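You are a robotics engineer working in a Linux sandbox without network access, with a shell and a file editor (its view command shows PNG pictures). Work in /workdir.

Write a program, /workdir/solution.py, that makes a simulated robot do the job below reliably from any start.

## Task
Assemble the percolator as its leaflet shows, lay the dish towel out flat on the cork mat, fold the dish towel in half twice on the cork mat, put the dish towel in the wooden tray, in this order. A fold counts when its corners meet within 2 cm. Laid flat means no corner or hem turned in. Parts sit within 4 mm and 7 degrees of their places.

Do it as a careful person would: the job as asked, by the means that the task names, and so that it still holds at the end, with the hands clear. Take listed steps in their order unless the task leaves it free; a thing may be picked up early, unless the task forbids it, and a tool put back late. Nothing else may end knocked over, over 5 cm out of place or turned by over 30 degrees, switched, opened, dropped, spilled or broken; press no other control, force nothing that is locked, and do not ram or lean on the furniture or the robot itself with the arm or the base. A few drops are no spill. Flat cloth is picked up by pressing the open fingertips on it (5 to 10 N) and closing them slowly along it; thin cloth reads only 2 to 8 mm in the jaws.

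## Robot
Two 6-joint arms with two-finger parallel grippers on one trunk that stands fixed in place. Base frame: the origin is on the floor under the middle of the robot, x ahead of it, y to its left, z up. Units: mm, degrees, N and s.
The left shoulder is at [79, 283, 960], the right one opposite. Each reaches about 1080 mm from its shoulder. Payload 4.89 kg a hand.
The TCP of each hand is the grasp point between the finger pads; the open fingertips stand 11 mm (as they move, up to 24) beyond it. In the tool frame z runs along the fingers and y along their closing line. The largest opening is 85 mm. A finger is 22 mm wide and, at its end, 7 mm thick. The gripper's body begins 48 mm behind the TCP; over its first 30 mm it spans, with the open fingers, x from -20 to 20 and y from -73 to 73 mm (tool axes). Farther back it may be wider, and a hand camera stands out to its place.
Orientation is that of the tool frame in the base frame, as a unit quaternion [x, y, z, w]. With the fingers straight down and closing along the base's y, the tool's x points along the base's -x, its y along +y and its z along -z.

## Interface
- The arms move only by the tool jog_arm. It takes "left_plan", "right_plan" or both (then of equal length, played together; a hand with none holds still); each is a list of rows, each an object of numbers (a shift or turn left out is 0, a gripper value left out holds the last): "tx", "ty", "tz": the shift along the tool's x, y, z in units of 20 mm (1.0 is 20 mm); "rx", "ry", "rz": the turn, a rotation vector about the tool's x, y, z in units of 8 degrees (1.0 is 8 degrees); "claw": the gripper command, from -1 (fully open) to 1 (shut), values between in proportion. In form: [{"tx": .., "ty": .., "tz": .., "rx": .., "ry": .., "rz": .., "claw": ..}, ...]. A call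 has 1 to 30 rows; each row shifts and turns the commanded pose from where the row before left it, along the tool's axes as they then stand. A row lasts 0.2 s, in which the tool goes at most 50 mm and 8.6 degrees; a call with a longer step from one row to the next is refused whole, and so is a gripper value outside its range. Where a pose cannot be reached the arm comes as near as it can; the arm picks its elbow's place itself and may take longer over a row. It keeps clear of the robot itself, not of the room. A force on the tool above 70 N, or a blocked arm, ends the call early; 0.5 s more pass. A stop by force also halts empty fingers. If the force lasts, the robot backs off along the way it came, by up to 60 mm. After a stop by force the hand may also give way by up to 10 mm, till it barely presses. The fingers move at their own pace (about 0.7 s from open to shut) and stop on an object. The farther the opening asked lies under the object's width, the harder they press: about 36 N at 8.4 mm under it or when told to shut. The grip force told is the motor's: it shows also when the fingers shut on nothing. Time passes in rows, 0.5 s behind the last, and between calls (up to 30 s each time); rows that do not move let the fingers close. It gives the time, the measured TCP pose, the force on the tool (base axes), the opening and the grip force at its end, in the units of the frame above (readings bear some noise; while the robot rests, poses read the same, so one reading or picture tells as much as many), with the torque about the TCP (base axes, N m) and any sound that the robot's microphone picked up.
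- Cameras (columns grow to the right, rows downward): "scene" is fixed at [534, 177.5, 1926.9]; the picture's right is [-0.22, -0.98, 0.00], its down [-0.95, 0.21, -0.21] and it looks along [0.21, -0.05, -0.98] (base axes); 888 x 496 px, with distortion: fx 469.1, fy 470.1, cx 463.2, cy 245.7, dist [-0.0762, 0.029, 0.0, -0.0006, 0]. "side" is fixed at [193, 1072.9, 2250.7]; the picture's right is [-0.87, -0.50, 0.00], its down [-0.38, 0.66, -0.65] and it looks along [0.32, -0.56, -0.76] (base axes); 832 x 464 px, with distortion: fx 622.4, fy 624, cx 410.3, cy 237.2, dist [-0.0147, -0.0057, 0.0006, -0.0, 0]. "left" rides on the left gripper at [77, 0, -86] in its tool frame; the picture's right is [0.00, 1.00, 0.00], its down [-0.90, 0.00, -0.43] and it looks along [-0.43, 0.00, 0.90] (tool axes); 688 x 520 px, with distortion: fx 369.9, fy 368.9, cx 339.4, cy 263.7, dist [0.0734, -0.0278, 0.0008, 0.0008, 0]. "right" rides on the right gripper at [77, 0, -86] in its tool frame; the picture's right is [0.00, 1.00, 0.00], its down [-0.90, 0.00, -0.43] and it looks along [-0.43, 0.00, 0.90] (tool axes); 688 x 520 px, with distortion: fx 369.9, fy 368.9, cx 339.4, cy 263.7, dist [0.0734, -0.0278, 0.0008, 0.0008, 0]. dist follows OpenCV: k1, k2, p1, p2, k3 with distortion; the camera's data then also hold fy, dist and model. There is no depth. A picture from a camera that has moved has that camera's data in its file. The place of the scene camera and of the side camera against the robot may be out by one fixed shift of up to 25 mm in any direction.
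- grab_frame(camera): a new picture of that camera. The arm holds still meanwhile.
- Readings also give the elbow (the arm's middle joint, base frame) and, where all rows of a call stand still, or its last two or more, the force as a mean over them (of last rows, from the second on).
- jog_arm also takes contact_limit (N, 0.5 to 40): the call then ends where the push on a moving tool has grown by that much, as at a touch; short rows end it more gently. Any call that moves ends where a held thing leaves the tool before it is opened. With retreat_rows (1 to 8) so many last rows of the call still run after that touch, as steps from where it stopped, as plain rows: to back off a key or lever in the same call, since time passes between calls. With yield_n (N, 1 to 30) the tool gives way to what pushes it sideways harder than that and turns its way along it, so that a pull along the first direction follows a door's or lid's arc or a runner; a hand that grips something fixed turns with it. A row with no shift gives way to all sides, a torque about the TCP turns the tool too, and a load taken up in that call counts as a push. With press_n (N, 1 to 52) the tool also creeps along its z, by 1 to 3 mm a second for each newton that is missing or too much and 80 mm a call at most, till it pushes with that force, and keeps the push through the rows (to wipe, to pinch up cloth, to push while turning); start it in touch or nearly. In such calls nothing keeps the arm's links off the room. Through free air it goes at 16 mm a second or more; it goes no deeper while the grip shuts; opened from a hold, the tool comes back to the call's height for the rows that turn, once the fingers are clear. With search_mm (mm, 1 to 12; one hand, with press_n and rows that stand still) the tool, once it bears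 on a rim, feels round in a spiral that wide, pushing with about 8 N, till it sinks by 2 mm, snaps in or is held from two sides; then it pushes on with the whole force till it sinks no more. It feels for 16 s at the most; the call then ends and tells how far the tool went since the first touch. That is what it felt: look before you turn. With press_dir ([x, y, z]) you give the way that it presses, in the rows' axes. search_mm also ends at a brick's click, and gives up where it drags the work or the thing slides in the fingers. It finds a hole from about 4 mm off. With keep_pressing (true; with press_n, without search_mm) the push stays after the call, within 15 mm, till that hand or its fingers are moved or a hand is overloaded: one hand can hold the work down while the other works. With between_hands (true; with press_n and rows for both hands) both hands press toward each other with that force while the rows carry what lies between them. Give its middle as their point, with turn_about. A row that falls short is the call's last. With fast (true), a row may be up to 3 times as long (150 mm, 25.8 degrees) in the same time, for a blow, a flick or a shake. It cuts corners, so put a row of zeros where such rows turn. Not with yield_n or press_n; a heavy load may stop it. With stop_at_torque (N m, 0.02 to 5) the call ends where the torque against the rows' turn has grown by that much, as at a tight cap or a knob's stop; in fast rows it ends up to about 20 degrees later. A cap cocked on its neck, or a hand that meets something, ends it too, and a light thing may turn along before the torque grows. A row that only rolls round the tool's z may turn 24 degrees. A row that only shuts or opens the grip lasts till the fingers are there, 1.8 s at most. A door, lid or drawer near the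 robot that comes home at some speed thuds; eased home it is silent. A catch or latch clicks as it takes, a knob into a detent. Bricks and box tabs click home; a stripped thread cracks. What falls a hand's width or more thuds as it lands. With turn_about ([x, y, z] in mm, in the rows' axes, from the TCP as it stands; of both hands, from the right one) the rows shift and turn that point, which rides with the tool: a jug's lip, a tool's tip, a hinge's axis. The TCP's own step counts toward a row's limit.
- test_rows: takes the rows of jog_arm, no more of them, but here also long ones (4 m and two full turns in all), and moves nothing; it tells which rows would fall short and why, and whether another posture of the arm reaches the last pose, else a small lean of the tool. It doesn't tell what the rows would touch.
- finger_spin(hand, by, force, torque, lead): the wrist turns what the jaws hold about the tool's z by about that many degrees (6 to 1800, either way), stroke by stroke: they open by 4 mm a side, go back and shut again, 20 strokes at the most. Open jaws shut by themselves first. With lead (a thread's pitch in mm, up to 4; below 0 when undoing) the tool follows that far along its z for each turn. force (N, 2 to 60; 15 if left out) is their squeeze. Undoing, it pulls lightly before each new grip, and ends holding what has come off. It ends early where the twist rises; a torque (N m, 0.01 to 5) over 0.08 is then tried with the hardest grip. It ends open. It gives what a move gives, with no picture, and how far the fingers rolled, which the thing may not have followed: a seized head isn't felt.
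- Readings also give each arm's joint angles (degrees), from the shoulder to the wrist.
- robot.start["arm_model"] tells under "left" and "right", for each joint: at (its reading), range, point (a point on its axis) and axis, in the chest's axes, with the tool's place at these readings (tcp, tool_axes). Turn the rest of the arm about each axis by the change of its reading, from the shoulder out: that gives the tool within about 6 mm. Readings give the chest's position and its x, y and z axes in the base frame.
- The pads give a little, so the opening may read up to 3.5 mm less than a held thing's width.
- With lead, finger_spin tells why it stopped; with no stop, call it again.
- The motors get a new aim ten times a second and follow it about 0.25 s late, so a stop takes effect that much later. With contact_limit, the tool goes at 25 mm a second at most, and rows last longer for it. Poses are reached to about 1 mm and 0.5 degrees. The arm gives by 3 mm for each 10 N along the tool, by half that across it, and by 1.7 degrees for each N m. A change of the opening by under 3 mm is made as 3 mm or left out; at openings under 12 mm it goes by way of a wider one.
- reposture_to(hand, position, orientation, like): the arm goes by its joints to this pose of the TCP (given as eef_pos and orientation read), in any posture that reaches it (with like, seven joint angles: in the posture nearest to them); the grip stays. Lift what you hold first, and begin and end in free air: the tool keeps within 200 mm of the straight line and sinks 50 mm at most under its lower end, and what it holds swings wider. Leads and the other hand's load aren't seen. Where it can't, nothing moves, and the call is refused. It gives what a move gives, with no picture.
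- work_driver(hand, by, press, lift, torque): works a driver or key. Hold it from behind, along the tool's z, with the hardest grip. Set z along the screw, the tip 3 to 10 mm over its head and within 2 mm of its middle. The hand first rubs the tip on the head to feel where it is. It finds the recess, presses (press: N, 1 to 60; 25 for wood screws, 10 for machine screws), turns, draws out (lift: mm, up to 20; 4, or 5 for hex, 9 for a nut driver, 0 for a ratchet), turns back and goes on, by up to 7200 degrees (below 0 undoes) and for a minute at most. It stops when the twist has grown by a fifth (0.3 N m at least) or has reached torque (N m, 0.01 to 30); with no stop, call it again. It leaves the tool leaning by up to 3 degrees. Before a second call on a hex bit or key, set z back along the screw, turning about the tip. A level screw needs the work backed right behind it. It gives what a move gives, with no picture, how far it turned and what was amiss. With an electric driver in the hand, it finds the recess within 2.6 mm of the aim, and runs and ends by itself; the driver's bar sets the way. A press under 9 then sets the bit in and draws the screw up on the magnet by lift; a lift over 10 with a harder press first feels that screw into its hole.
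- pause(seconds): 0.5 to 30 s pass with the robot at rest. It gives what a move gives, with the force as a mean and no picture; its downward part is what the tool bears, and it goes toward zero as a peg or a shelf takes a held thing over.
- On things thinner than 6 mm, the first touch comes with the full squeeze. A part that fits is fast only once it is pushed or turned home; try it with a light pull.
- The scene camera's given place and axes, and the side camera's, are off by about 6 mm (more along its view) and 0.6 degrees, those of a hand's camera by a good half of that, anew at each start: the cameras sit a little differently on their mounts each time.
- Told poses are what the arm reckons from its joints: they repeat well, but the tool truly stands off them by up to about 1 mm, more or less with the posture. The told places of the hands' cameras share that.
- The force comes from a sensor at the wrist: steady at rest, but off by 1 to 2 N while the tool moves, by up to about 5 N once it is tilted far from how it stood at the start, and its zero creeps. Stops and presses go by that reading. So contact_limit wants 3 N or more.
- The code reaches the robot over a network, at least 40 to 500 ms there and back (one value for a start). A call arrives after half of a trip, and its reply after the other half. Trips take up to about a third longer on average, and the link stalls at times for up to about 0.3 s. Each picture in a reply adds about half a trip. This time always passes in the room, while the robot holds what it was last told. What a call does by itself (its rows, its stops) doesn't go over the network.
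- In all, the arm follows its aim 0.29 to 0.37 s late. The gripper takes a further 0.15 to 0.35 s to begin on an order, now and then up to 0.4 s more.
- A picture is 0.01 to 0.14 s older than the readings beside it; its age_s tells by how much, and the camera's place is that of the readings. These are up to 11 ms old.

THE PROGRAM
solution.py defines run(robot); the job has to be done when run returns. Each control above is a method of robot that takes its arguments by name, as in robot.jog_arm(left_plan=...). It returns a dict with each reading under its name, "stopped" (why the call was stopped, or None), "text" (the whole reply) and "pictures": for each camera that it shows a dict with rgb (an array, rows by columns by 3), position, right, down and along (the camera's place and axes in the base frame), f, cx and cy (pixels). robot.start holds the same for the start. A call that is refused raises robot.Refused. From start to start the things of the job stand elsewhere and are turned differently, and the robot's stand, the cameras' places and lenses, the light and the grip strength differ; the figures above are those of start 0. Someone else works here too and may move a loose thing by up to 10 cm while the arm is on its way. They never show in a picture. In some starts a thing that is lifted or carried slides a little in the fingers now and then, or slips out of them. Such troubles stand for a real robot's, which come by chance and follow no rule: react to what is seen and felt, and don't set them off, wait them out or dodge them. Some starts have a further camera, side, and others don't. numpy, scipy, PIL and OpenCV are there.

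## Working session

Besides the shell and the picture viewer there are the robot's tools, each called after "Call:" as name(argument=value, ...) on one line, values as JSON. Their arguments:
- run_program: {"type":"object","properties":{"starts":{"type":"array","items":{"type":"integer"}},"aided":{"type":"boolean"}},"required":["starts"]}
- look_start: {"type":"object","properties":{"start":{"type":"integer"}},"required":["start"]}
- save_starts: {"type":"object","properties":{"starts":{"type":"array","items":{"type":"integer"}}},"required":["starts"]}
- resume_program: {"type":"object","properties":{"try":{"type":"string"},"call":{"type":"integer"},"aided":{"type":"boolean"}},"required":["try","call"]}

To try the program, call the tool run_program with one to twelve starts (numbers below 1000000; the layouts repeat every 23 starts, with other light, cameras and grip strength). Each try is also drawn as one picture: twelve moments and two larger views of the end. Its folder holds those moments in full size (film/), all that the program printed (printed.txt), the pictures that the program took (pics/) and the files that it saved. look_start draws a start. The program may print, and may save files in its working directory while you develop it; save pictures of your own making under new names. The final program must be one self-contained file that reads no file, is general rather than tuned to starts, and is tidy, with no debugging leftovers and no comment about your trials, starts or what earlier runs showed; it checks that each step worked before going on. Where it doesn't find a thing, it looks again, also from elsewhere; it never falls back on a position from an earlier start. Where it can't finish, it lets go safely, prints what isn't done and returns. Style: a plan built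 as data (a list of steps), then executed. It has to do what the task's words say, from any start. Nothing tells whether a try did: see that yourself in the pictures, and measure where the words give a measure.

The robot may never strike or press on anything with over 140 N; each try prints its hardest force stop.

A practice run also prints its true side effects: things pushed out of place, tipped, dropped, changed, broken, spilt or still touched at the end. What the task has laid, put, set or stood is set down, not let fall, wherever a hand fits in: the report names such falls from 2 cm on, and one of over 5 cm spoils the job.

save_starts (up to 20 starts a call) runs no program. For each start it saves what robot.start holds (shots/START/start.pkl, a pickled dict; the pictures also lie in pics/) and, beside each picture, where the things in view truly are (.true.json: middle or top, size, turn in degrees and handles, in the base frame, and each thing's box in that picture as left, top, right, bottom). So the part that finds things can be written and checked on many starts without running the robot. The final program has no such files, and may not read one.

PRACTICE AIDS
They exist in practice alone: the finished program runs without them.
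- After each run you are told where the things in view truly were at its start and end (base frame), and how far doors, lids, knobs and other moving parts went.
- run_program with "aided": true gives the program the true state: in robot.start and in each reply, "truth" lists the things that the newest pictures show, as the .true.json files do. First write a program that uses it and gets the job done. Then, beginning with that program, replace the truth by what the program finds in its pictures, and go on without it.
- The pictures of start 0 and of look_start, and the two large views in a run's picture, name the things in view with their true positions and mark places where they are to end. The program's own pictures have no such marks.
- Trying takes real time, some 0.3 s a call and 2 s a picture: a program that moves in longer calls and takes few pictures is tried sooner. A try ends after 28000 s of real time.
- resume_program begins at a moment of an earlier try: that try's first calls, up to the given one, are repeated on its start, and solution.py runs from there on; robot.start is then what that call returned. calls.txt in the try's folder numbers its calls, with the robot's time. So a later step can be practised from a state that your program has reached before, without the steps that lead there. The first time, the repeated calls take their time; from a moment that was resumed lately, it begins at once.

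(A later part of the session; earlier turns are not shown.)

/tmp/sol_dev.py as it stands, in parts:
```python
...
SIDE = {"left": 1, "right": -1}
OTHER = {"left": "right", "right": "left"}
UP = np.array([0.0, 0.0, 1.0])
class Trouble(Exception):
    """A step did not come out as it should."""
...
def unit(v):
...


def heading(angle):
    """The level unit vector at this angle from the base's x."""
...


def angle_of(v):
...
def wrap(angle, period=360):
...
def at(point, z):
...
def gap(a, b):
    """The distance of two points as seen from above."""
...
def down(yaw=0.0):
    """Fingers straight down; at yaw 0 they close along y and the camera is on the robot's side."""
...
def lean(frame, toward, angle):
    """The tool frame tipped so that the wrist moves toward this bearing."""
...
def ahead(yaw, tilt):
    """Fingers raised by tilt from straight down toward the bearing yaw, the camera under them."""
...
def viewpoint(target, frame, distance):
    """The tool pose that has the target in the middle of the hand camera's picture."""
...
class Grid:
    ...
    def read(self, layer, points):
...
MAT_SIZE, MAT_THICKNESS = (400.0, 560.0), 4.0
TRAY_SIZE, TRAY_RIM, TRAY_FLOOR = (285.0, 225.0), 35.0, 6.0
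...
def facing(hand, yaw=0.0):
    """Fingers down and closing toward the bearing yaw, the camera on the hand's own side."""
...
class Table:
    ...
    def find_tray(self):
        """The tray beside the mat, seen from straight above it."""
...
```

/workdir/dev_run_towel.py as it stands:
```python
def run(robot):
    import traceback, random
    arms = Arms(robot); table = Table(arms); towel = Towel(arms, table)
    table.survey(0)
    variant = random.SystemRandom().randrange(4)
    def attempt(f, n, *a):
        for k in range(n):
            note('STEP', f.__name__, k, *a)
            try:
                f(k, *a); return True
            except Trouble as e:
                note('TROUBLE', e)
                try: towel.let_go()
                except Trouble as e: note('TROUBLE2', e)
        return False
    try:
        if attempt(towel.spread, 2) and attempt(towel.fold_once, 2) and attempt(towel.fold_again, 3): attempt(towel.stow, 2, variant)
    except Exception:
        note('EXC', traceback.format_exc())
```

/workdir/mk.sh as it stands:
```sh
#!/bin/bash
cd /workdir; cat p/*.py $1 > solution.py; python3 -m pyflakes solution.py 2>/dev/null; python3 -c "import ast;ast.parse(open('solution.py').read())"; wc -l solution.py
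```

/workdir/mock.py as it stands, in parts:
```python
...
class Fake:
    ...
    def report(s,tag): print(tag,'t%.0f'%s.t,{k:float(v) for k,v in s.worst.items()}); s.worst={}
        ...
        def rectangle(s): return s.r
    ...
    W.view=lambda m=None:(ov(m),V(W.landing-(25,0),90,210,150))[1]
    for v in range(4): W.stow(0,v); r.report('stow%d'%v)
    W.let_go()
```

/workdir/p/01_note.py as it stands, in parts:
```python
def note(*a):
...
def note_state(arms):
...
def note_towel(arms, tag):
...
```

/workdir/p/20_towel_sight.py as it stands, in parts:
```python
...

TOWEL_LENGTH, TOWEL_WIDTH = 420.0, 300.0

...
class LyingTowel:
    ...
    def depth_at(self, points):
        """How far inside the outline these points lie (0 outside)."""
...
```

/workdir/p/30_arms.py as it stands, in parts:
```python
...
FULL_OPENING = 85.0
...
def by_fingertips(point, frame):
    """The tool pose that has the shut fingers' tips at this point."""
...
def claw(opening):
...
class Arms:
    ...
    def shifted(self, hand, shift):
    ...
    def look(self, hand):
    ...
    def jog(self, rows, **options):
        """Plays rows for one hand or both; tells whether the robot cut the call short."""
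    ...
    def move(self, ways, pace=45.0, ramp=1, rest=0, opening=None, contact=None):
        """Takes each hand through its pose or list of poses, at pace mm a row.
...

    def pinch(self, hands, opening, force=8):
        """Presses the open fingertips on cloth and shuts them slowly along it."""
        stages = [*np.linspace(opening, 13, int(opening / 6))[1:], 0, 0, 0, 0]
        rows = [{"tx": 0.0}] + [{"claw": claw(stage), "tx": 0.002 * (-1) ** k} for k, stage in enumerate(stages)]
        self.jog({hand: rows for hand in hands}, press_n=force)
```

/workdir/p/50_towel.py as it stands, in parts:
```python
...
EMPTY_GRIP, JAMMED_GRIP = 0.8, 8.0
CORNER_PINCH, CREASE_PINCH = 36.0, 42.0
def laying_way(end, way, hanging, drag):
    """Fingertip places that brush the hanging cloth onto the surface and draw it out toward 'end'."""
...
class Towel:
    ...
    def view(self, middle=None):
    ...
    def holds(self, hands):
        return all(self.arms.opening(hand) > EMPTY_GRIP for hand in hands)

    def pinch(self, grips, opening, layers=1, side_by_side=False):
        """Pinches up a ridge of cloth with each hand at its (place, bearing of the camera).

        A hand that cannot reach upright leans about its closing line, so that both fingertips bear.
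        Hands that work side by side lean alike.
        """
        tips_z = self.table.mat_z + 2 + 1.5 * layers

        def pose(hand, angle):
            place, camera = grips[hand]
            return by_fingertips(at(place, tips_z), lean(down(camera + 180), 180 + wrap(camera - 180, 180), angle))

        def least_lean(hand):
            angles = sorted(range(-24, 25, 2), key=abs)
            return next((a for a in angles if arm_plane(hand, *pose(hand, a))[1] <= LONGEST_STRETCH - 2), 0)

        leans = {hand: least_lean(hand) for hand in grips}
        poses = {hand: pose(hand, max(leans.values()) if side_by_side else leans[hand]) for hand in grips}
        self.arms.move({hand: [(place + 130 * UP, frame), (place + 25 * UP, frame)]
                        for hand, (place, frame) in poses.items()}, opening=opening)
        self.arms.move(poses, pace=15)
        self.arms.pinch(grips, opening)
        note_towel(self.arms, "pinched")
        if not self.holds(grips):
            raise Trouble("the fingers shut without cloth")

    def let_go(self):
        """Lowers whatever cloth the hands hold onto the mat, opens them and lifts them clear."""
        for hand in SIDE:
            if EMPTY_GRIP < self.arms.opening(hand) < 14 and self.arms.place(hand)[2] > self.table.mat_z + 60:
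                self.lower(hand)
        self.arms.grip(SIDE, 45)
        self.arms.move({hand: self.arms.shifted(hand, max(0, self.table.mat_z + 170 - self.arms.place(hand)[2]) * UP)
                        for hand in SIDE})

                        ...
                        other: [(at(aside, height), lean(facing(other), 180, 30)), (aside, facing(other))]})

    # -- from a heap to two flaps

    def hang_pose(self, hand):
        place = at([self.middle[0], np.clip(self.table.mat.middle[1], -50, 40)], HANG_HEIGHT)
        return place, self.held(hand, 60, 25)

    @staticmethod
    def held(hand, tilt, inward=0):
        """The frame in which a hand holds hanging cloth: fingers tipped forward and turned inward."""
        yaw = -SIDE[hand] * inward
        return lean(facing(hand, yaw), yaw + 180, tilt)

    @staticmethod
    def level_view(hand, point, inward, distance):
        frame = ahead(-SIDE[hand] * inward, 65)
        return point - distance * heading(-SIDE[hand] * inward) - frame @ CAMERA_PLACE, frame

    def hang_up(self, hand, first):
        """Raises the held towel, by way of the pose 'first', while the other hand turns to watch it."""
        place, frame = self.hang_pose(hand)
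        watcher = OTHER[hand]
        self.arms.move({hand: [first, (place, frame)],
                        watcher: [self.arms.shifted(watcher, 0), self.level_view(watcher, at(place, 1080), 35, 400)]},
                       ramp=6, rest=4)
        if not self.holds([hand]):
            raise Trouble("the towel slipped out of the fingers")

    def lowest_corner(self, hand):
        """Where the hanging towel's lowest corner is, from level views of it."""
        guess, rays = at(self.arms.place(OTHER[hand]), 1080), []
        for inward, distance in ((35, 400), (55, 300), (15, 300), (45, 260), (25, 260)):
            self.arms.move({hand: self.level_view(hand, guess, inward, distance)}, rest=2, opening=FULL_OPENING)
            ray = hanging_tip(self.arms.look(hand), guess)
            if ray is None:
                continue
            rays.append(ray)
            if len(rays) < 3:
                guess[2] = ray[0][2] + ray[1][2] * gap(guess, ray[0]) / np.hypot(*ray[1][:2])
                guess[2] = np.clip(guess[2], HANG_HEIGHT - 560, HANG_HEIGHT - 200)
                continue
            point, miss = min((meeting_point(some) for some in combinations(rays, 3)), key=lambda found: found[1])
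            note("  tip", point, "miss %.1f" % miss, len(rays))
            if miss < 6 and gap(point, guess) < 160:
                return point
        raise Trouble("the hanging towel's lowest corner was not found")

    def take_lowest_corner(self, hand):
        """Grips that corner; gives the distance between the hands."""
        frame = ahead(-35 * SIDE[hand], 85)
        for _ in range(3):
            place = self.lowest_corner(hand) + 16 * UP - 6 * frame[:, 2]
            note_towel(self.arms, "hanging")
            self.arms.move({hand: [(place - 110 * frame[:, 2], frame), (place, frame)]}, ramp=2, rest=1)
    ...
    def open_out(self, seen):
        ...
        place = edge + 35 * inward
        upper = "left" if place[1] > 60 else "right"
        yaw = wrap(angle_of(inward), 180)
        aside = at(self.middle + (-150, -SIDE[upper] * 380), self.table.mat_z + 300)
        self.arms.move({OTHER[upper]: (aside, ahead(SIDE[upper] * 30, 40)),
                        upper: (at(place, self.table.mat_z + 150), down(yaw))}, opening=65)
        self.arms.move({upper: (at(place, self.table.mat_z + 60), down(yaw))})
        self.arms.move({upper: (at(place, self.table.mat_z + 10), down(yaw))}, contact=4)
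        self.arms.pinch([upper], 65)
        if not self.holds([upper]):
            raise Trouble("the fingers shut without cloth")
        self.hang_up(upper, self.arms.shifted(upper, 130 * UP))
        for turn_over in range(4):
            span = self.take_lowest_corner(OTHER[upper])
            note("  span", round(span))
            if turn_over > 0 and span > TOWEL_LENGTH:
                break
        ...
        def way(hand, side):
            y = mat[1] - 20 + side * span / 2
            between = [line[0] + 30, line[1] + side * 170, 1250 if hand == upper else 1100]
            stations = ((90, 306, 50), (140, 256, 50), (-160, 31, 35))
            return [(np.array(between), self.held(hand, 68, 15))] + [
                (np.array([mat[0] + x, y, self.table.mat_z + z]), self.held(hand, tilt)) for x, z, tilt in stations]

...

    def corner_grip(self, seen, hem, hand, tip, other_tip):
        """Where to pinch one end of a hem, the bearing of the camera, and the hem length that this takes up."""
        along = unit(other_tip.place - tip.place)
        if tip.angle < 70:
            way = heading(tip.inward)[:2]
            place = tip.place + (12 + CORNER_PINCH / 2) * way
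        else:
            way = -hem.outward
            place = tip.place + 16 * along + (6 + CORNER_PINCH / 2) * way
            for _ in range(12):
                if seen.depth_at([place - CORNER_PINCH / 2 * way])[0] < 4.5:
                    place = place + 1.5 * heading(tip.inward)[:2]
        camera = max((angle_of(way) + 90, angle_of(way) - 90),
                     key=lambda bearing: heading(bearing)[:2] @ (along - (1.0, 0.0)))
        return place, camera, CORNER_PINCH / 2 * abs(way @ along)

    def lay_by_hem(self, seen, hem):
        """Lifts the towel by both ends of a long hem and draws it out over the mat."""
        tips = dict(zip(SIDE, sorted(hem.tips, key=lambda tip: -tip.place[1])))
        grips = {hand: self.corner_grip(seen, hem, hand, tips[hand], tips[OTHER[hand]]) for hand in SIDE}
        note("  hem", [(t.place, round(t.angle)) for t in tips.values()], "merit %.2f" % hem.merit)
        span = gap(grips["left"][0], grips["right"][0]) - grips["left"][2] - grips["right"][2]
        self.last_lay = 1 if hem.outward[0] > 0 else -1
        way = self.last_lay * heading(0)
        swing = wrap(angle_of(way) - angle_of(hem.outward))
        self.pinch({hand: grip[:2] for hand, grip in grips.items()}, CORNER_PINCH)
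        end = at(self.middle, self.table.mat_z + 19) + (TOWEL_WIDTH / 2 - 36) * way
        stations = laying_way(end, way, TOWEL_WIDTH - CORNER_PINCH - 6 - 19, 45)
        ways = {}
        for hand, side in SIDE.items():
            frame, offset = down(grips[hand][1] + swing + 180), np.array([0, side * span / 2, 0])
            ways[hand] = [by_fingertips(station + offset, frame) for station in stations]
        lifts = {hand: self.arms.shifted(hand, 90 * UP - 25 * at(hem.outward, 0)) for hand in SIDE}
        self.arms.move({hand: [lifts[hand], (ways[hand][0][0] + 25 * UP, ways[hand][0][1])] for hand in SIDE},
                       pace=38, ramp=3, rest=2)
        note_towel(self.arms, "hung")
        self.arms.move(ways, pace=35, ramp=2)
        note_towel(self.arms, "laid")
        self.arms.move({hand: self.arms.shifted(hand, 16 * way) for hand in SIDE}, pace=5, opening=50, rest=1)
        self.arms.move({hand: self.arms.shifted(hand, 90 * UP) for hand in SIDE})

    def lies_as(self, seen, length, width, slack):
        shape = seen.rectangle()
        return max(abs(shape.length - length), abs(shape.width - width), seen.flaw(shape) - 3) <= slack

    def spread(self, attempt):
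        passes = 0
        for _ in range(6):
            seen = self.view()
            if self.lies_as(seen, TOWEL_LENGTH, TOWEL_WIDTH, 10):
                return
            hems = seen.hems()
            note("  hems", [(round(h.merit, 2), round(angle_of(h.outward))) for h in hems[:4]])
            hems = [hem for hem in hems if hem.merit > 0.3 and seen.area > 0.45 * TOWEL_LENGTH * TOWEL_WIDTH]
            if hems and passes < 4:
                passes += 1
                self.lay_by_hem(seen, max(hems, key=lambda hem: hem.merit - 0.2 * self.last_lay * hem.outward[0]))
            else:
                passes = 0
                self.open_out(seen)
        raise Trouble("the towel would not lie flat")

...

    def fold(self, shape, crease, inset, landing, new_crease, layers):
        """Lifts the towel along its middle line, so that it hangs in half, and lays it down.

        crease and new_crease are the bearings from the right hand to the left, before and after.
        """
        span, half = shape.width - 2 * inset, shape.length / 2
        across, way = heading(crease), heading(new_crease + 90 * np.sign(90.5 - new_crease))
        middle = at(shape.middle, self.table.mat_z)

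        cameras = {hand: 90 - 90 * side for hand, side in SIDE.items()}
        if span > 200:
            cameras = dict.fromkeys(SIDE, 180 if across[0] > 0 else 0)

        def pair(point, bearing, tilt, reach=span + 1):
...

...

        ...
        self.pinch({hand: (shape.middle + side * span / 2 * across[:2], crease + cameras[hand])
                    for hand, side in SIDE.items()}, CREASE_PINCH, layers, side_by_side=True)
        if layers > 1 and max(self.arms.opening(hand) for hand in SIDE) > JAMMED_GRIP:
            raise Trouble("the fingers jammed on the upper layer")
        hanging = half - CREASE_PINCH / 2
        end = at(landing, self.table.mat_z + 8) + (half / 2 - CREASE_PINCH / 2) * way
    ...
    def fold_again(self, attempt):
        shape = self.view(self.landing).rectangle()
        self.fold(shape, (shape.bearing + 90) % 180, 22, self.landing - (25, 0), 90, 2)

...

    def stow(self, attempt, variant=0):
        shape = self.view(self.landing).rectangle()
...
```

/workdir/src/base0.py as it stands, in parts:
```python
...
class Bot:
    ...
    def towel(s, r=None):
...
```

View /workdir/v/m.png

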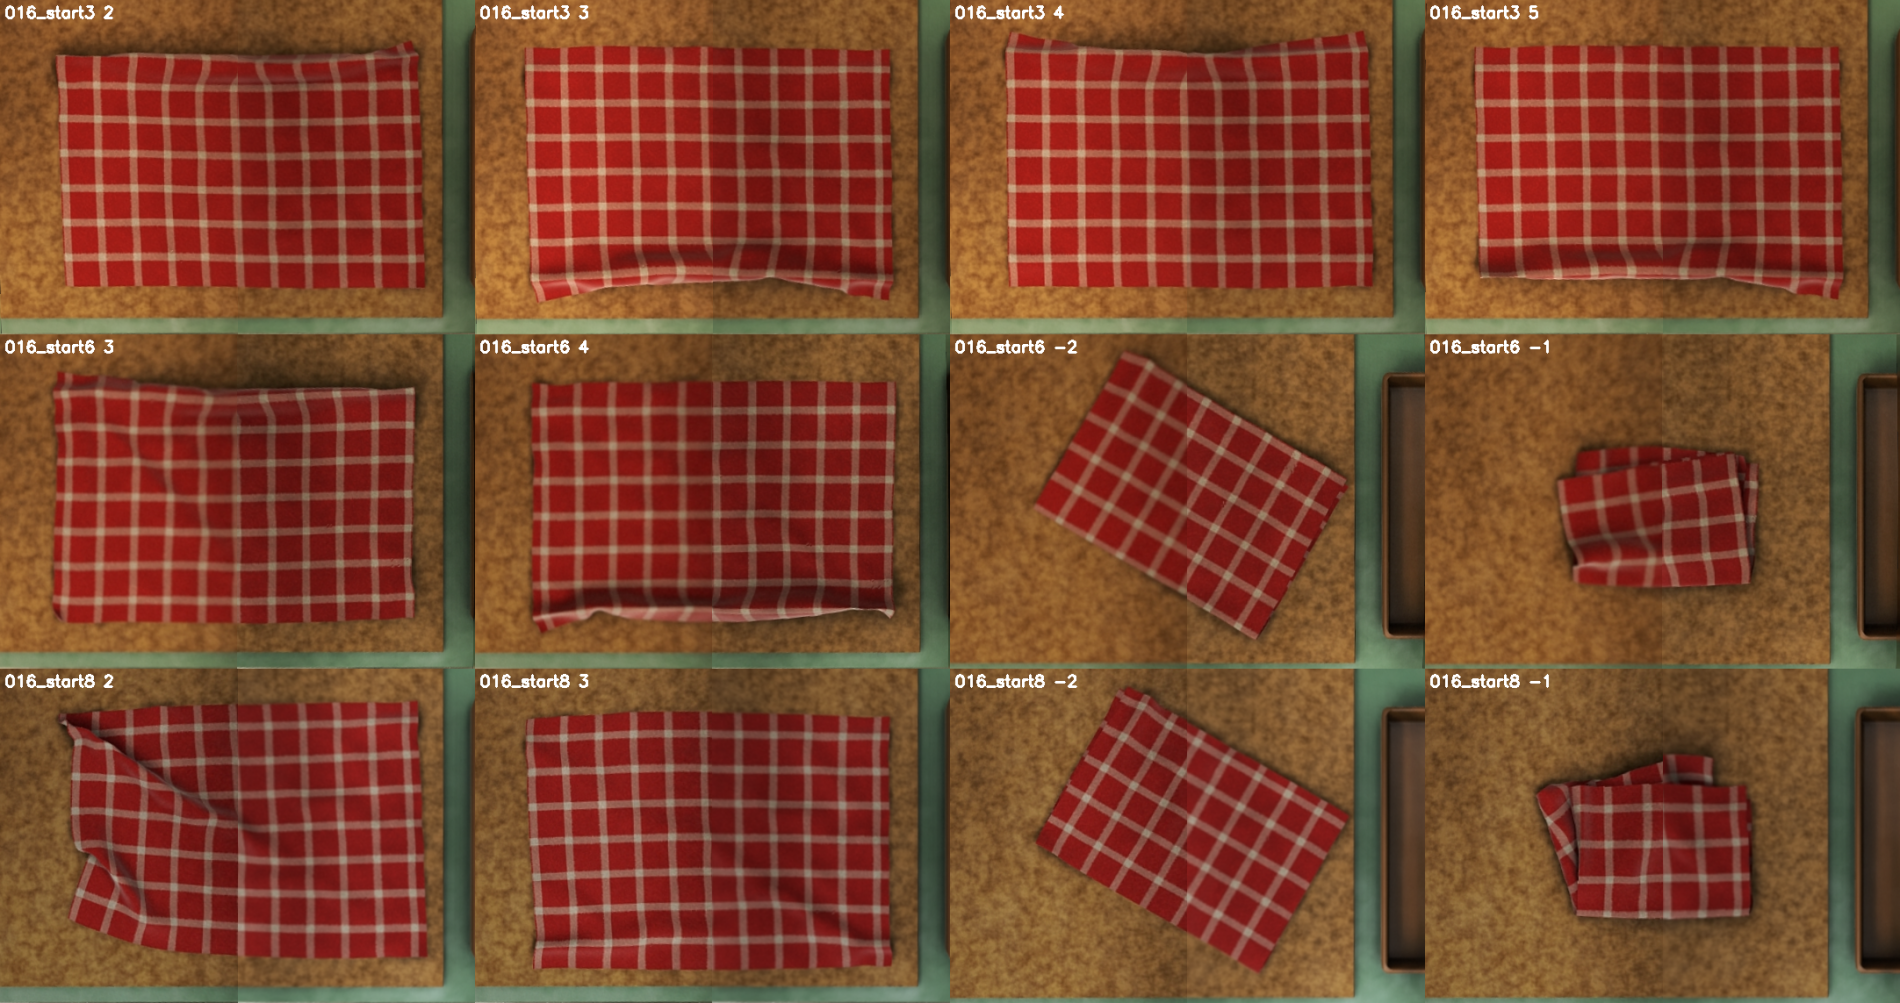

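```bash
cd /workdir && python3 - <<'E'
s=open('p/30_arms.py').read()
a=s.index('    def pinch(self, hands')
s=s[:a]+'''    def pinch(self, hands, force=8):
        """Presses the open fingertips on cloth and shuts them slowly along it."""
        for _ in range(4):
            opening = max(13.0, *(self.opening(hand) for hand in hands))
            stages = [*np.linspace(opening, 13, int(opening / 6))[1:], 0, 0, 0, 0]
            rows = [{"tx": 0.0}] + [{"claw": claw(stage), "tx": 0.002 * (-1) ** k} for k, stage in enumerate(stages)]
            if not self.jog({hand: rows for hand in hands}, press_n=force):
                return

    def smooth_open(self, ways, opening, force=4):
        """Opens the fingers slowly on the cloth, each hand drifting along its way by half that opening."""
        stages = np.linspace(13, opening, int(opening / 6))
        rows = {}
        for hand, way in ways.items():
            shifts = np.outer(np.diff(stages, prepend=2) / 2 / 20, way @ self.frame(hand))
            rows[hand] = [{"claw": claw(stage), **dict(zip(("tx", "ty", "tz"), shift))}
                          for stage, shift in zip(stages, shifts.tolist())] + [{"tx": 0.0}]
        self.jog(rows, **({"press_n": force} if force else {}))
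'''
open('p/30_arms.py','w').write(s)

s=open('p/20_towel_sight.py').read()
s=s.replace("TOWEL_LENGTH, TOWEL_WIDTH = 420.0, 300.0","TOWEL_LENGTH, TOWEL_WIDTH = 414.0, 293.0")
open('p/20_towel_sight.py','w').write(s)

s=open('p/50_towel.py').read()
s=s.replace("return all(self.arms.opening(hand) > EMPTY_GRIP for hand in hands)","return all(EMPTY_GRIP < self.arms.opening(hand) < 14 for hand in hands)")
s=s.replace("if EMPTY_GRIP < self.arms.opening(hand) < 14 and self.arms","if self.holds([hand]) and self.arms")
s=s.replace("self.arms.pinch(grips, opening)","self.arms.pinch(grips, force)").replace("self.arms.pinch([upper], 65)","self.arms.pinch([upper])")
s=s.replace("layers=1, side_by_side=False):","layers=1, side_by_side=False, force=8, apart=0):")
s=s.replace('''        poses = {hand: pose(hand, max(leans.values()) if side_by_side else leans[hand]) for hand in grips}
''','''        if side_by_side:
            far = max(grips, key=lambda hand: grips[hand][0][0])
            leans = {hand: max(leans.values()) + (0 if hand == far else apart) for hand in grips}
        poses = {hand: pose(hand, leans[hand]) for hand in grips}
''')
s=s.replace("y = mat[1] - 20 + side * span / 2","y = max(mat[1] - 20, -90) + side * span / 2")
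s=s.replace("heading(new_crease + 90 * np.sign(90.5 - new_crease))","heading(new_crease + 90)")
a=s.index('    def corner_grip('); b=s.index('    def lies_as(')
s=s[:a]+'''    @staticmethod
    def corner_grip(seen, hem, tip, other_tip, slant):
        """Where to pinch one end of a hem, and the way from the outer finger to the inner one."""
        along = unit(other_tip.place - tip.place)
        way = np.cos(np.radians(slant)) * along - np.sin(np.radians(slant)) * hem.outward
        outer = tip.place + (9 + slant / 9) * along - 14 * hem.outward
        for _ in range(12):
            if seen.depth_at([outer])[0] < 7:
                outer = outer + 1.5 * heading(tip.inward)[:2]
        return outer + CORNER_PINCH / 2 * way, way

    def lay_by_hem(self, seen, hem):
        """Lifts the towel by both ends of a long hem and draws it out over the mat."""
        slant, release = RND.choice([(0, 'press'), (0, 'press'), (0, 'air'), (45, 'press')])
        tips = dict(zip(SIDE, sorted(hem.tips, key=lambda tip: -tip.place[1])))
        grips = {hand: self.corner_grip(seen, hem, tips[hand], tips[OTHER[hand]], slant) for hand in SIDE}
        note("  hem", [(t.place, round(t.angle)) for t in tips.values()], "merit %.2f" % hem.merit, slant, release)
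        span = gap(grips["left"][0], grips["right"][0]) - CORNER_PINCH * np.cos(np.radians(slant)) + 4
        self.last_lay = 1 if hem.outward[0] > 0 else -1
        way = self.last_lay * heading(0)
        swing = wrap(angle_of(way) - angle_of(hem.outward))
        cameras = {hand: 180 + wrap(angle_of(grips[hand][1]) + swing - 90, 180) for hand in SIDE}
        self.pinch({hand: (grips[hand][0], cameras[hand] - swing) for hand in SIDE}, CORNER_PINCH)
        height = 5 if release == 'press' else 14
        end = at(self.middle, self.table.mat_z + height) + (TOWEL_WIDTH / 2 - 14 - slant / 3) * way
        stations = laying_way(end, way, TOWEL_WIDTH - 20 - height - slant / 2, 40)
        ways = {hand: [by_fingertips(station + (0, side * span / 2, 0), down(cameras[hand] + 180)) for station in stations]
                for hand, side in SIDE.items()}
        lifts = {hand: self.arms.shifted(hand, 90 * UP - 25 * at(hem.outward, 0)) for hand in SIDE}
        self.arms.move({hand: [lifts[hand], (ways[hand][0][0] + 25 * UP, ways[hand][0][1])] for hand in SIDE},
                       pace=38, ramp=3, rest=2)
        note_towel(self.arms, "hung")
        self.arms.move(ways, pace=35, ramp=2)
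        note_towel(self.arms, "laid"); self.arms.look("right")
        self.arms.smooth_open({hand: -heading(angle_of(grips[hand][1]) + swing) for hand in SIDE}, CORNER_PINCH + 8,
                              4 if release == 'press' else 0)
        self.arms.move({hand: self.arms.shifted(hand, 90 * UP) for hand in SIDE})

'''+s[b:]
s=s.replace("if self.lies_as(seen, TOWEL_LENGTH, TOWEL_WIDTH, 10):","if self.lies_as(seen, TOWEL_LENGTH, TOWEL_WIDTH, 8):")
s=s.replace("for _ in range(6):\n            seen","for _ in range(7):\n            seen")
s=s.replace("def fold(self, shape, crease, inset, landing, new_crease, layers):","def fold(self, shape, crease, inset, landing, new_crease, layers, CREASE_PINCH=42, force=8):")
s=s.replace("CREASE_PINCH, layers, side_by_side=True)","CREASE_PINCH, layers, side_by_side=True, force=force)\n        if layers > 1: [self.arms.look(h) for h in SIDE]")
s=s.replace('''        if layers > 1 and max(self.arms.opening(hand) for hand in SIDE) > JAMMED_GRIP:
            raise Trouble("the fingers jammed on the upper layer")
''','')
s=s.replace('''        note_towel(self.arms, "hung")
        self.arms.move(through''','''        note_towel(self.arms, "hung")
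        if layers > 1: [self.arms.look(h) for h in SIDE]
        self.arms.move(through''')
s=s.replace('''        self.fold(shape, (shape.bearing + 90) % 180, 22, self.landing - (25, 0), 90, 2)''','''        w, f = RND.choice([(52, 8), (60, 8), (52, 14), (60, 14), (68, 11)]); note("  variant", w, f)
        self.fold(shape, (shape.bearing + 90) % 180, 22, self.landing - (25, 0), 90, 2, w, f)''')
a=s.index('    def stow(')
s=s[:a]+'''    def stow(self, attempt):
        shape = self.view(self.landing).rectangle()
        self.arms.move({"left": (at(self.middle + (-170, 400), self.table.mat_z + 300), facing("left"))})
        tray = self.table.find_tray()
        opening, outside = RND.choice([(50, 8), (64, 8), (40, 6)]); note("  variant", opening, outside)
        edge = shape.bearing % 180 + 90
        outward = heading(edge)
        place = shape.middle + (shape.width / 2 + outside - opening / 2) * outward[:2]
        frame = down(edge - 90)
        self.arms.move({"right": (at(place, self.table.mat_z + 200), frame)}, opening=opening)
        self.pinch({"right": (place, edge + 90)}, opening, 4)
        self.arms.look("right")
        hanging = shape.width + outside - opening
        way = heading(tray.bearing + 90)
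        turned = down(tray.bearing)
        floor = self.table.mat_z - MAT_THICKNESS + TRAY_FLOOR
        end = at(tray.middle, floor + 9) + (shape.width / 2 - (opening - outside) + 5) * way
        start = end - (hanging + 5) * way
        here = at(place, self.table.mat_z)
        self.arms.move({"right": [by_fingertips(here - 0.3 * hanging * outward + 0.7 * hanging * UP, frame),
                                  by_fingertips(here - 0.8 * hanging * outward + (hanging + 85) * UP, frame),
                                  by_fingertips(at(start, floor + hanging + 85), turned)]}, pace=28, ramp=4, rest=2)
        note_towel(self.arms, "over tray"); self.arms.look("right")
        stations = (at(start, floor + hanging + 20), at(start + 25 * way, floor + hanging - 8), end - 22 * way + 18 * UP, end)
        self.arms.move({"right": [by_fingertips(point, lean(turned, angle_of(way), tilt))
                                  for point, tilt in zip(stations, (15, 20, 30, 35))]}, pace=20, ramp=2)
        note_towel(self.arms, "laid")
        self.arms.move({"right": self.arms.shifted("right", 5 * UP)}, opening=26, rest=2)
        self.arms.move({"right": [self.arms.shifted("right", 22 * way + 20 * UP), self.arms.shifted("right", 40 * way + 90 * UP)]})
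        self.arms.move({"right": viewpoint(at(tray.middle + (25, 0), floor), ahead(0, 18), 380)}, rest=2, opening=FULL_OPENING)
        self.arms.look("right")
        note_towel(self.arms, "stowed")
'''
open('p/50_towel.py','w').write(s)
s=open('p/01_note.py').read()+"\nimport random\nRND = random.SystemRandom()\n"
open('p/01_note.py','w').write(s)
s=open('dev_run_towel.py').read().replace("attempt(towel.stow, 2, variant)","attempt(towel.stow, 2)").replace("attempt(towel.spread, 2)","attempt(towel.spread, 3)").replace("    variant = random.SystemRandom().randrange(4)\n","").replace("            note('STEP'","            if _t.time() - note_state.t0 > 1700: return False\n            note('STEP'")
open('dev_run_towel.py','w').write(s)
s=open('mock.py').read().replace("for v in range(4): W.stow(0,v); r.report('stow%d'%v)","W.stow(0); r.report('stow')")
open('mock.py','w').write(s)
E
python3 mock.py | cut -c1-200 | tail -16; ./mk.sh dev_run_towel.py
```

```text
overview t3 {'lroll': 66.83, 'lstretch': 802.52, 'l-stretch': -555.34, 'l-sing': -1.0, 'rroll': 89.71, 'rstretch': 708.24, 'r-stretch': -589.51, 'r-sing': -1.0, '-gap': -256.0}
open_out t48 {'lroll': 107.9, 'lstretch': 803.65, 'l-stretch': -300.57, 'l-sing': -0.67, 'rroll': 102.81, 'rstretch': 786.11, 'r-stretch': -255.89, 'r-sing': -0.55, '-gap': -270.0}
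hem t73 {'lroll': 74.97, 'lstretch': 803.69, 'l-stretch': -462.17, 'l-sing': -0.99, 'rroll': 95.03, 'rstretch': 800.67, 'r-stretch': -392.56, 'r-sing': -1.0, '-gap': -256.0}
hem t94 {'lroll': 66.83, 'lstretch': 803.6, 'l-stretch': -659.73, 'l-sing': -1.0, 'rroll': 89.71, 'rstretch': 796.29, 'r-stretch': -549.5, 'r-sing': -1.0, '-gap': -256.0}
hem t114 {'lroll': 66.83, 'lstretch': 802.89, 'l-stretch': -574.07, 'l-sing': -0.99, 'rroll': 89.71, 'rstretch': 800.83, 'r-stretch': -485.2, 'r-sing': -1.0, '-gap': -256.0}
fold1 t135 {'lroll': 66.83, 'lstretch': 802.52, 'l-stretch': -581.26, 'l-sing': -0.79, 'rroll': 89.71, 'rstretch': 796.02, 'r-stretch': -449.81, 'r-sing': -0.92, '-gap': -249.0}
fold2 t156 {'lroll': 128.07, 'lstretch': 803.82, 'l-stretch': -528.75, 'l-sing': -0.82, 'rroll': 84.58, 'rstretch': 732.4, 'r-stretch': -423.02, 'r-sing': -0.93, '-gap': -166.0}
stow t181 {'lroll': 85.74, 'lstretch': 792.34, 'l-stretch': -555.96, 'l-sing': -0.97, 'rroll': 84.58, 'rstretch': 736.8, 'r-stretch': -457.88, 'r-sing': -0.82, '-gap': -182.0}
overview t3 {'lroll': 80.95, 'lstretch': 733.45, 'l-stretch': -553.69, 'l-sing': -1.0, 'rroll': 74.23, 'rstretch': 763.87, 'r-stretch': -597.1, 'r-sing': -1.0, '-gap': -256.0}
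open_out t48 {'lroll': 114.94, 'lstretch': 789.47, 'l-stretch': -259.3, 'l-sing': -0.57, 'rroll': 98.53, 'rstretch': 802.57, 'r-stretch': -295.15, 'r-sing': -0.66, '-gap': -270.0}
hem t70 {'lroll': 91.49, 'lstretch': 803.89, 'l-stretch': -399.54, 'l-sing': -1.0, 'rroll': 77.99, 'rstretch': 802.21, 'r-stretch': -447.27, 'r-sing': -0.99, '-gap': -256.0}
hem t88 {'lroll': 80.95, 'lstretch': 778.87, 'l-stretch': -559.49, 'l-sing': -1.0, 'rroll': 74.23, 'rstretch': 802.78, 'r-stretch': -592.17, 'r-sing': -1.0, '-gap': -256.0}
hem t109 {'lroll': 80.95, 'lstretch': 802.18, 'l-stretch': -511.69, 'l-sing': -1.0, 'rroll': 74.23, 'rstretch': 803.2, 'r-stretch': -546.59, 'r-sing': -1.0, '-gap': -256.0}
fold1 t130 {'lroll': 80.95, 'lstretch': 802.87, 'l-stretch': -472.1, 'l-sing': -0.96, 'rroll': 74.23, 'rstretch': 763.87, 'r-stretch': -513.23, 'r-sing': -0.81, '-gap': -249.0}
fold2 t151 {'lroll': 77.74, 'lstretch': 758.23, 'l-stretch': -471.43, 'l-sing': -0.96, 'rroll': 133.49, 'rstretch': 799.77, 'r-stretch': -471.43, 'r-sing': -0.83, '-gap': -166.0}
stow t174 {'lroll': 106.57, 'lstretch': 758.23, 'l-stretch': -502.29, 'l-sing': -0.98, 'rroll': 77.74, 'rstretch': 775.66, 'r-stretch': -460.27, 'r-sing': -0.83, '-gap': -182.0}
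1113 solution.py
```

Call:
run_program(starts=[2,4,5,7,9,10,11,12,13,14], aided=true)

```text
start 2: the program ran to its end; ended at 256 s after 118 calls; force stops 0; side effects: none; picture: runs/017_start2/film.png
truly, at the start (base frame, mm): coffee pot middle [930.0, 392.0, 797.0], turned 65.0 degrees; pump stem middle [697.0, 555.0, 804.0], turned 10.0 degrees; coffee basket middle [672.0, 450.0, 758.0], turned 102.0 degrees; spreader plate middle [793.0, 398.0, 746.0], turned -170.0 degrees; coffee pot lid middle [833.0, 560.0, 759.0], turned -136.0 degrees; dish towel middle [831.0, 94.0, 765.0], its own corners [[706.0, 59.0, 760.0], [794.0, 73.0, 745.0], [962.0, 106.0, 745.0], [770.0, 143.0, 750.0]], 19% lying open; cork mat top [810.0, 40.0, 744.0], turned -90.0 degrees; wooden tray top [790.0, -383.0, 746.0], turned -90.0 degrees
truly, at the end (base frame, mm): coffee pot middle [930.0, 392.0, 797.0], turned 65.0 degrees; pump stem middle [697.0, 555.0, 804.0], turned 10.0 degrees; coffee basket middle [672.0, 450.0, 758.0], turned 102.0 degrees; spreader plate middle [793.0, 398.0, 746.0], turned -170.0 degrees; coffee pot lid middle [833.0, 560.0, 759.0], turned -136.0 degrees; dish towel middle [783.0, -394.0, 765.0], its own corners [[835.0, -413.0, 747.0], [853.0, -449.0, 747.0], [829.0, -465.0, 755.0], [851.0, -432.0, 748.0]], 20% lying open; cork mat top [810.0, 40.0, 744.0], turned -90.0 degrees; wooden tray top [790.0, -383.0, 746.0], turned -90.0 degrees; wooden tray middle [790.0, -383.0, 757.0], turned -90.0 degrees

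start 4: the program ran to its end; ended at 421 s after 174 calls; force stops 0; side effects: none; picture: runs/017_start4/film.png
truly, at the start (base frame, mm): coffee pot middle [943.0, 397.0, 797.0], turned 62.0 degrees; pump stem middle [687.0, 482.0, 804.0], turned 20.0 degrees; coffee basket middle [695.0, 328.0, 758.0], turned -116.0 degrees; spreader plate middle [787.0, 323.0, 746.0], turned 159.0 degrees; coffee pot lid middle [802.0, 436.0, 759.0], turned -175.0 degrees; dish towel middle [849.0, -33.0, 767.0], its own corners [[723.0, -51.0, 745.0], [824.0, -51.0, 747.0], [1021.0, -33.0, 745.0], [833.0, -127.0, 745.0]], 21% lying open; cork mat top [810.0, -10.0, 744.0], turned -90.0 degrees; wooden tray top [790.0, -433.0, 746.0], turned -90.0 degrees
truly, at the end (base frame, mm): coffee pot middle [943.0, 397.0, 797.0], turned 62.0 degrees; pump stem middle [687.0, 482.0, 804.0], turned 20.0 degrees; coffee basket middle [695.0, 328.0, 758.0], turned -116.0 degrees; spreader plate middle [787.0, 323.0, 746.0], turned 159.0 degrees; coffee pot lid middle [802.0, 436.0, 759.0], turned -175.0 degrees; dish towel middle [792.0, -442.0, 760.0], its own corners [[849.0, -534.0, 747.0], [845.0, -506.0, 747.0], [898.0, -481.0, 751.0], [829.0, -473.0, 749.0]], 21% lying open; cork mat top [810.0, -10.0, 744.0], turned -90.0 degrees; wooden tray top [790.0, -428.0, 746.0], turned -90.0 degrees; wooden tray middle [790.0, -428.0, 757.0], turned -90.0 degrees

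start 5: the program ran to its end; ended at 266 s after 108 calls; force stops 0; side effects: none; picture: runs/017_start5/film.png
truly, at the start (base frame, mm): coffee pot middle [945.0, 302.0, 797.0], turned -83.0 degrees; pump stem middle [682.0, 471.0, 804.0], turned -143.0 degrees; coffee basket middle [662.0, 360.0, 758.0], turned 142.0 degrees; spreader plate middle [799.0, 358.0, 746.0], turned 84.0 degrees; coffee pot lid middle [943.0, 461.0, 759.0], turned 109.0 degrees; dish towel middle [814.0, -64.0, 769.0], its own corners [[711.0, 2.0, 751.0], [782.0, -65.0, 745.0], [949.0, -107.0, 747.0], [780.0, -33.0, 805.0]], 17% lying open; cork mat top [810.0, -10.0, 744.0], turned -90.0 degrees; wooden tray top [790.0, -433.0, 746.0], turned -90.0 degrees
truly, at the end (base frame, mm): coffee pot middle [945.0, 302.0, 797.0], turned -83.0 degrees; pump stem middle [682.0, 471.0, 804.0], turned -143.0 degrees; coffee basket middle [662.0, 360.0, 758.0], turned 142.0 degrees; spreader plate middle [799.0, 358.0, 746.0], turned 84.0 degrees; coffee pot lid middle [943.0, 461.0, 759.0], turned 109.0 degrees; dish towel middle [788.0, -50.0, 746.0], its own corners [[935.0, -254.0, 747.0], [662.0, -229.0, 745.0], [641.0, 154.0, 745.0], [935.0, 147.0, 746.0]], 96% lying open; cork mat top [810.0, -10.0, 744.0], turned -90.0 degrees; wooden tray top [790.0, -433.0, 746.0], turned -90.0 degrees; wooden tray middle [790.0, -433.0, 757.0], turned -90.0 degrees

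start 7: the program ran to its end; ended at 518 s after 193 calls; force stops 0; side effects: none; picture: runs/017_start7/film.png
truly, at the start (base frame, mm): coffee pot middle [907.0, 400.0, 797.0], turned -8.0 degrees; pump stem middle [657.0, 534.0, 804.0], turned 176.0 degrees; coffee basket middle [661.0, 424.0, 758.0], turned -71.0 degrees; spreader plate middle [770.0, 366.0, 746.0], turned 45.0 degrees; coffee pot lid middle [815.0, 577.0, 759.0], turned 160.0 degrees; dish towel middle [846.0, 116.0, 768.0], its own corners [[718.0, 92.0, 747.0], [821.0, 95.0, 745.0], [985.0, 114.0, 745.0], [822.0, 55.0, 745.0]], 19% lying open; cork mat top [810.0, 40.0, 744.0], turned -90.0 degrees; wooden tray top [790.0, -383.0, 746.0], turned -90.0 degrees
truly, at the end (base frame, mm): coffee pot middle [907.0, 400.0, 797.0], turned -8.0 degrees; pump stem middle [657.0, 534.0, 804.0], turned 176.0 degrees; coffee basket middle [661.0, 424.0, 758.0], turned -71.0 degrees; spreader plate middle [770.0, 366.0, 746.0], turned 45.0 degrees; coffee pot lid middle [815.0, 577.0, 759.0], turned 160.0 degrees; dish towel middle [817.0, 16.0, 752.0], its own corners [[961.0, 200.0, 747.0], [823.0, 94.0, 776.0], [616.0, -85.0, 745.0], [883.0, -204.0, 745.0]], 68% lying open; cork mat top [810.0, 40.0, 744.0], turned -90.0 degrees; wooden tray top [790.0, -383.0, 746.0], turned -90.0 degrees; wooden tray middle [790.0, -383.0, 757.0], turned -90.0 degrees; percolator leaflet middle [1140.0, 233.0, 873.0], turned -90.0 degrees

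start 9: the program ran to its end; ended at 587 s after 259 calls; force stops 0; side effects: none; picture: runs/017_start9/film.png
truly, at the start (base frame, mm): coffee pot middle [903.0, 345.0, 797.0], turned -7.0 degrees; pump stem middle [661.0, 485.0, 804.0], turned -21.0 degrees; coffee basket middle [664.0, 331.0, 758.0], turned -50.0 degrees; spreader plate middle [762.0, 335.0, 746.0], turned 112.0 degrees; coffee pot lid middle [873.0, 476.0, 759.0], turned -108.0 degrees; dish towel middle [829.0, -75.0, 769.0], its own corners [[714.0, -47.0, 745.0], [814.0, -79.0, 752.0], [969.0, -115.0, 746.0], [810.0, -158.0, 745.0]], 19% lying open; cork mat top [810.0, -10.0, 744.0], turned -90.0 degrees; wooden tray top [790.0, -433.0, 746.0], turned -90.0 degrees
truly, at the end (base frame, mm): coffee pot middle [903.0, 345.0, 797.0], turned -7.0 degrees; pump stem middle [661.0, 485.0, 804.0], turned -21.0 degrees; coffee basket middle [664.0, 331.0, 758.0], turned -50.0 degrees; spreader plate middle [762.0, 335.0, 746.0], turned 112.0 degrees; coffee pot lid middle [873.0, 476.0, 759.0], turned -108.0 degrees; dish towel middle [802.0, 2.0, 761.0], its own corners [[776.0, 80.0, 778.0], [787.0, 57.0, 757.0], [901.0, -44.0, 751.0], [793.0, 59.0, 747.0]], 19% lying open; cork mat top [810.0, -10.0, 744.0], turned -90.0 degrees; wooden tray top [790.0, -433.0, 746.0], turned -90.0 degrees; wooden tray middle [790.0, -433.0, 757.0], turned -90.0 degrees; percolator leaflet middle [1129.0, 212.0, 873.0], turned -88.0 degrees

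start 10: the program ran to its end; ended at 202 s after 85 calls; force stops 0; side effects: none; picture: runs/017_start10/film.png
truly, at the start (base frame, mm): coffee pot middle [936.0, 398.0, 797.0], turned -148.0 degrees; pump stem middle [664.0, 463.0, 804.0], turned -159.0 degrees; coffee basket middle [772.0, 534.0, 758.0], turned -158.0 degrees; spreader plate middle [678.0, 348.0, 746.0], turned 71.0 degrees; coffee pot lid middle [789.0, 417.0, 759.0], turned -177.0 degrees; dish towel middle [833.0, 55.0, 766.0], its own corners [[706.0, 19.0, 745.0], [811.0, 37.0, 745.0], [981.0, 49.0, 745.0], [867.0, 104.0, 745.0]], 18% lying open; cork mat top [810.0, -10.0, 744.0], turned -90.0 degrees; wooden tray top [790.0, -433.0, 746.0], turned -90.0 degrees
truly, at the end (base frame, mm): coffee pot middle [936.0, 398.0, 797.0], turned -148.0 degrees; pump stem middle [664.0, 463.0, 804.0], turned -159.0 degrees; coffee basket middle [772.0, 534.0, 758.0], turned -158.0 degrees; spreader plate middle [678.0, 348.0, 746.0], turned 71.0 degrees; coffee pot lid middle [789.0, 417.0, 759.0], turned -177.0 degrees; dish towel middle [805.0, -47.0, 749.0], its own corners [[675.0, -232.0, 750.0], [918.0, -232.0, 745.0], [944.0, 141.0, 746.0], [775.0, 106.0, 746.0]], 75% lying open; cork mat top [810.0, -10.0, 744.0], turned -90.0 degrees; wooden tray top [790.0, -433.0, 746.0], turned -90.0 degrees; percolator leaflet middle [1140.0, 138.0, 873.0], turned -89.0 degrees; wooden tray middle [790.0, -433.0, 757.0], turned -90.0 degrees

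start 11: the program ran to its end; ended at 241 s after 106 calls; force stops 0; side effects: none; picture: runs/017_start11/film.png
truly, at the start (base frame, mm): coffee pot middle [918.0, 437.0, 797.0], turned 87.0 degrees; pump stem middle [661.0, 491.0, 804.0], turned -82.0 degrees; coffee basket middle [669.0, 351.0, 758.0], turned 126.0 degrees; spreader plate middle [775.0, 357.0, 746.0], turned -79.0 degrees; coffee pot lid middle [787.0, 477.0, 759.0], turned 50.0 degrees; dish towel middle [812.0, -35.0, 767.0], its own corners [[683.0, -23.0, 754.0], [784.0, -34.0, 745.0], [950.0, -41.0, 747.0], [787.0, -86.0, 782.0]], 20% lying open; cork mat top [810.0, -10.0, 744.0], turned -90.0 degrees; wooden tray top [790.0, -433.0, 746.0], turned -90.0 degrees
truly, at the end (base frame, mm): coffee pot middle [918.0, 437.0, 797.0], turned 87.0 degrees; pump stem middle [661.0, 491.0, 804.0], turned -82.0 degrees; coffee basket middle [669.0, 351.0, 758.0], turned 126.0 degrees; spreader plate middle [775.0, 357.0, 746.0], turned -79.0 degrees; coffee pot lid middle [787.0, 477.0, 759.0], turned 50.0 degrees; dish towel middle [784.0, -55.0, 746.0], its own corners [[914.0, -269.0, 750.0], [640.0, -252.0, 745.0], [643.0, 148.0, 745.0], [928.0, 143.0, 746.0]], 96% lying open; cork mat top [810.0, -10.0, 744.0], turned -90.0 degrees; wooden tray top [790.0, -433.0, 746.0], turned -90.0 degrees; percolator leaflet middle [1133.0, 181.0, 873.0], turned -87.0 degrees; wooden tray middle [790.0, -433.0, 757.0], turned -90.0 degrees

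start 12: the program ran to its end; ended at 430 s after 186 calls; force stops 0; side effects: none; picture: runs/017_start12/film.png
truly, at the start (base frame, mm): coffee pot middle [929.0, 339.0, 797.0], turned -35.0 degrees; pump stem middle [627.0, 490.0, 804.0], turned 150.0 degrees; coffee basket middle [677.0, 357.0, 758.0], turned 164.0 degrees; spreader plate middle [771.0, 349.0, 746.0], turned -56.0 degrees; coffee pot lid middle [807.0, 512.0, 759.0], turned -106.0 degrees; dish towel middle [825.0, -29.0, 770.0], its own corners [[702.0, 0.0, 746.0], [800.0, -46.0, 746.0], [954.0, -68.0, 747.0], [772.0, -41.0, 803.0]], 18% lying open; cork mat top [810.0, -10.0, 744.0], turned -90.0 degrees; wooden tray top [790.0, -433.0, 746.0], turned -90.0 degrees
truly, at the end (base frame, mm): coffee pot middle [929.0, 339.0, 797.0], turned -35.0 degrees; pump stem middle [627.0, 490.0, 804.0], turned 150.0 degrees; coffee basket middle [677.0, 357.0, 758.0], turned 164.0 degrees; spreader plate middle [771.0, 349.0, 746.0], turned -56.0 degrees; coffee pot lid middle [807.0, 512.0, 759.0], turned -106.0 degrees; dish towel middle [776.0, -439.0, 760.0], its own corners [[833.0, -518.0, 747.0], [798.0, -524.0, 747.0], [824.0, -527.0, 756.0], [836.0, -502.0, 747.0]], 22% lying open; cork mat top [810.0, -10.0, 744.0], turned -90.0 degrees; wooden tray top [790.0, -430.0, 746.0], turned -90.0 degrees; wooden tray middle [790.0, -430.0, 757.0], turned -90.0 degrees

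start 13: the program ran to its end; ended at 619 s after 254 calls; force stops 0; side effects: none; picture: runs/017_start13/film.png
truly, at the start (base frame, mm): coffee pot middle [922.0, 369.0, 797.0], turned -37.0 degrees; pump stem middle [682.0, 469.0, 804.0], turned -139.0 degrees; coffee basket middle [657.0, 360.0, 758.0], turned -56.0 degrees; spreader plate middle [783.0, 362.0, 746.0], turned -99.0 degrees; coffee pot lid middle [814.0, 513.0, 759.0], turned 93.0 degrees; dish towel middle [805.0, 20.0, 765.0], its own corners [[667.0, 53.0, 749.0], [764.0, 37.0, 745.0], [933.0, 13.0, 747.0], [764.0, 4.0, 804.0]], 21% lying open; cork mat top [810.0, -10.0, 744.0], turned -90.0 degrees; wooden tray top [790.0, -433.0, 746.0], turned -90.0 degrees
truly, at the end (base frame, mm): coffee pot middle [922.0, 369.0, 797.0], turned -37.0 degrees; pump stem middle [682.0, 469.0, 804.0], turned -139.0 degrees; coffee basket middle [657.0, 360.0, 758.0], turned -56.0 degrees; spreader plate middle [783.0, 362.0, 746.0], turned -99.0 degrees; coffee pot lid middle [814.0, 513.0, 759.0], turned 93.0 degrees; dish towel middle [727.0, -30.0, 748.0], its own corners [[656.0, 222.0, 765.0], [855.0, 57.0, 745.0], [657.0, -276.0, 745.0], [840.0, -131.0, 756.0]], 56% lying open; cork mat top [810.0, -10.0, 744.0], turned -90.0 degrees; wooden tray top [790.0, -433.0, 746.0], turned -90.0 degrees; wooden tray middle [790.0, -433.0, 757.0], turned -90.0 degrees

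start 14: the program ran to its end; ended at 261 s after 106 calls; force stops 0; side effects: none; picture: runs/017_start14/film.png
truly, at the start (base frame, mm): coffee pot middle [891.0, 314.0, 797.0], turned -15.0 degrees; pump stem middle [723.0, 445.0, 804.0], turned -17.0 degrees; coffee basket middle [633.0, 307.0, 758.0], turned -15.0 degrees; spreader plate middle [730.0, 344.0, 746.0], turned 110.0 degrees; coffee pot lid middle [833.0, 438.0, 759.0], turned -87.0 degrees; dish towel middle [849.0, -154.0, 766.0], its own corners [[733.0, -100.0, 759.0], [814.0, -141.0, 745.0], [985.0, -183.0, 745.0], [802.0, -185.0, 797.0]], 17% lying open; cork mat top [810.0, -60.0, 744.0], turned -90.0 degrees; wooden tray top [790.0, -483.0, 746.0], turned -90.0 degrees; wooden tray middle [790.0, -483.0, 757.0], turned -90.0 degrees
truly, at the end (base frame, mm): coffee pot middle [891.0, 314.0, 797.0], turned -15.0 degrees; pump stem middle [723.0, 445.0, 804.0], turned -17.0 degrees; coffee basket middle [633.0, 307.0, 758.0], turned -15.0 degrees; spreader plate middle [730.0, 344.0, 746.0], turned 110.0 degrees; coffee pot lid middle [833.0, 438.0, 759.0], turned -87.0 degrees; dish towel middle [803.0, -98.0, 747.0], its own corners [[651.0, -298.0, 745.0], [938.0, -288.0, 746.0], [938.0, 97.0, 745.0], [715.0, 67.0, 745.0]], 90% lying open; cork mat top [810.0, -60.0, 744.0], turned -90.0 degrees; wooden tray top [790.0, -483.0, 746.0], turned -90.0 degrees; wooden tray middle [790.0, -483.0, 757.0], turned -90.0 degrees; percolator leaflet middle [1129.0, 77.0, 873.0], turned -91.0 degrees
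```

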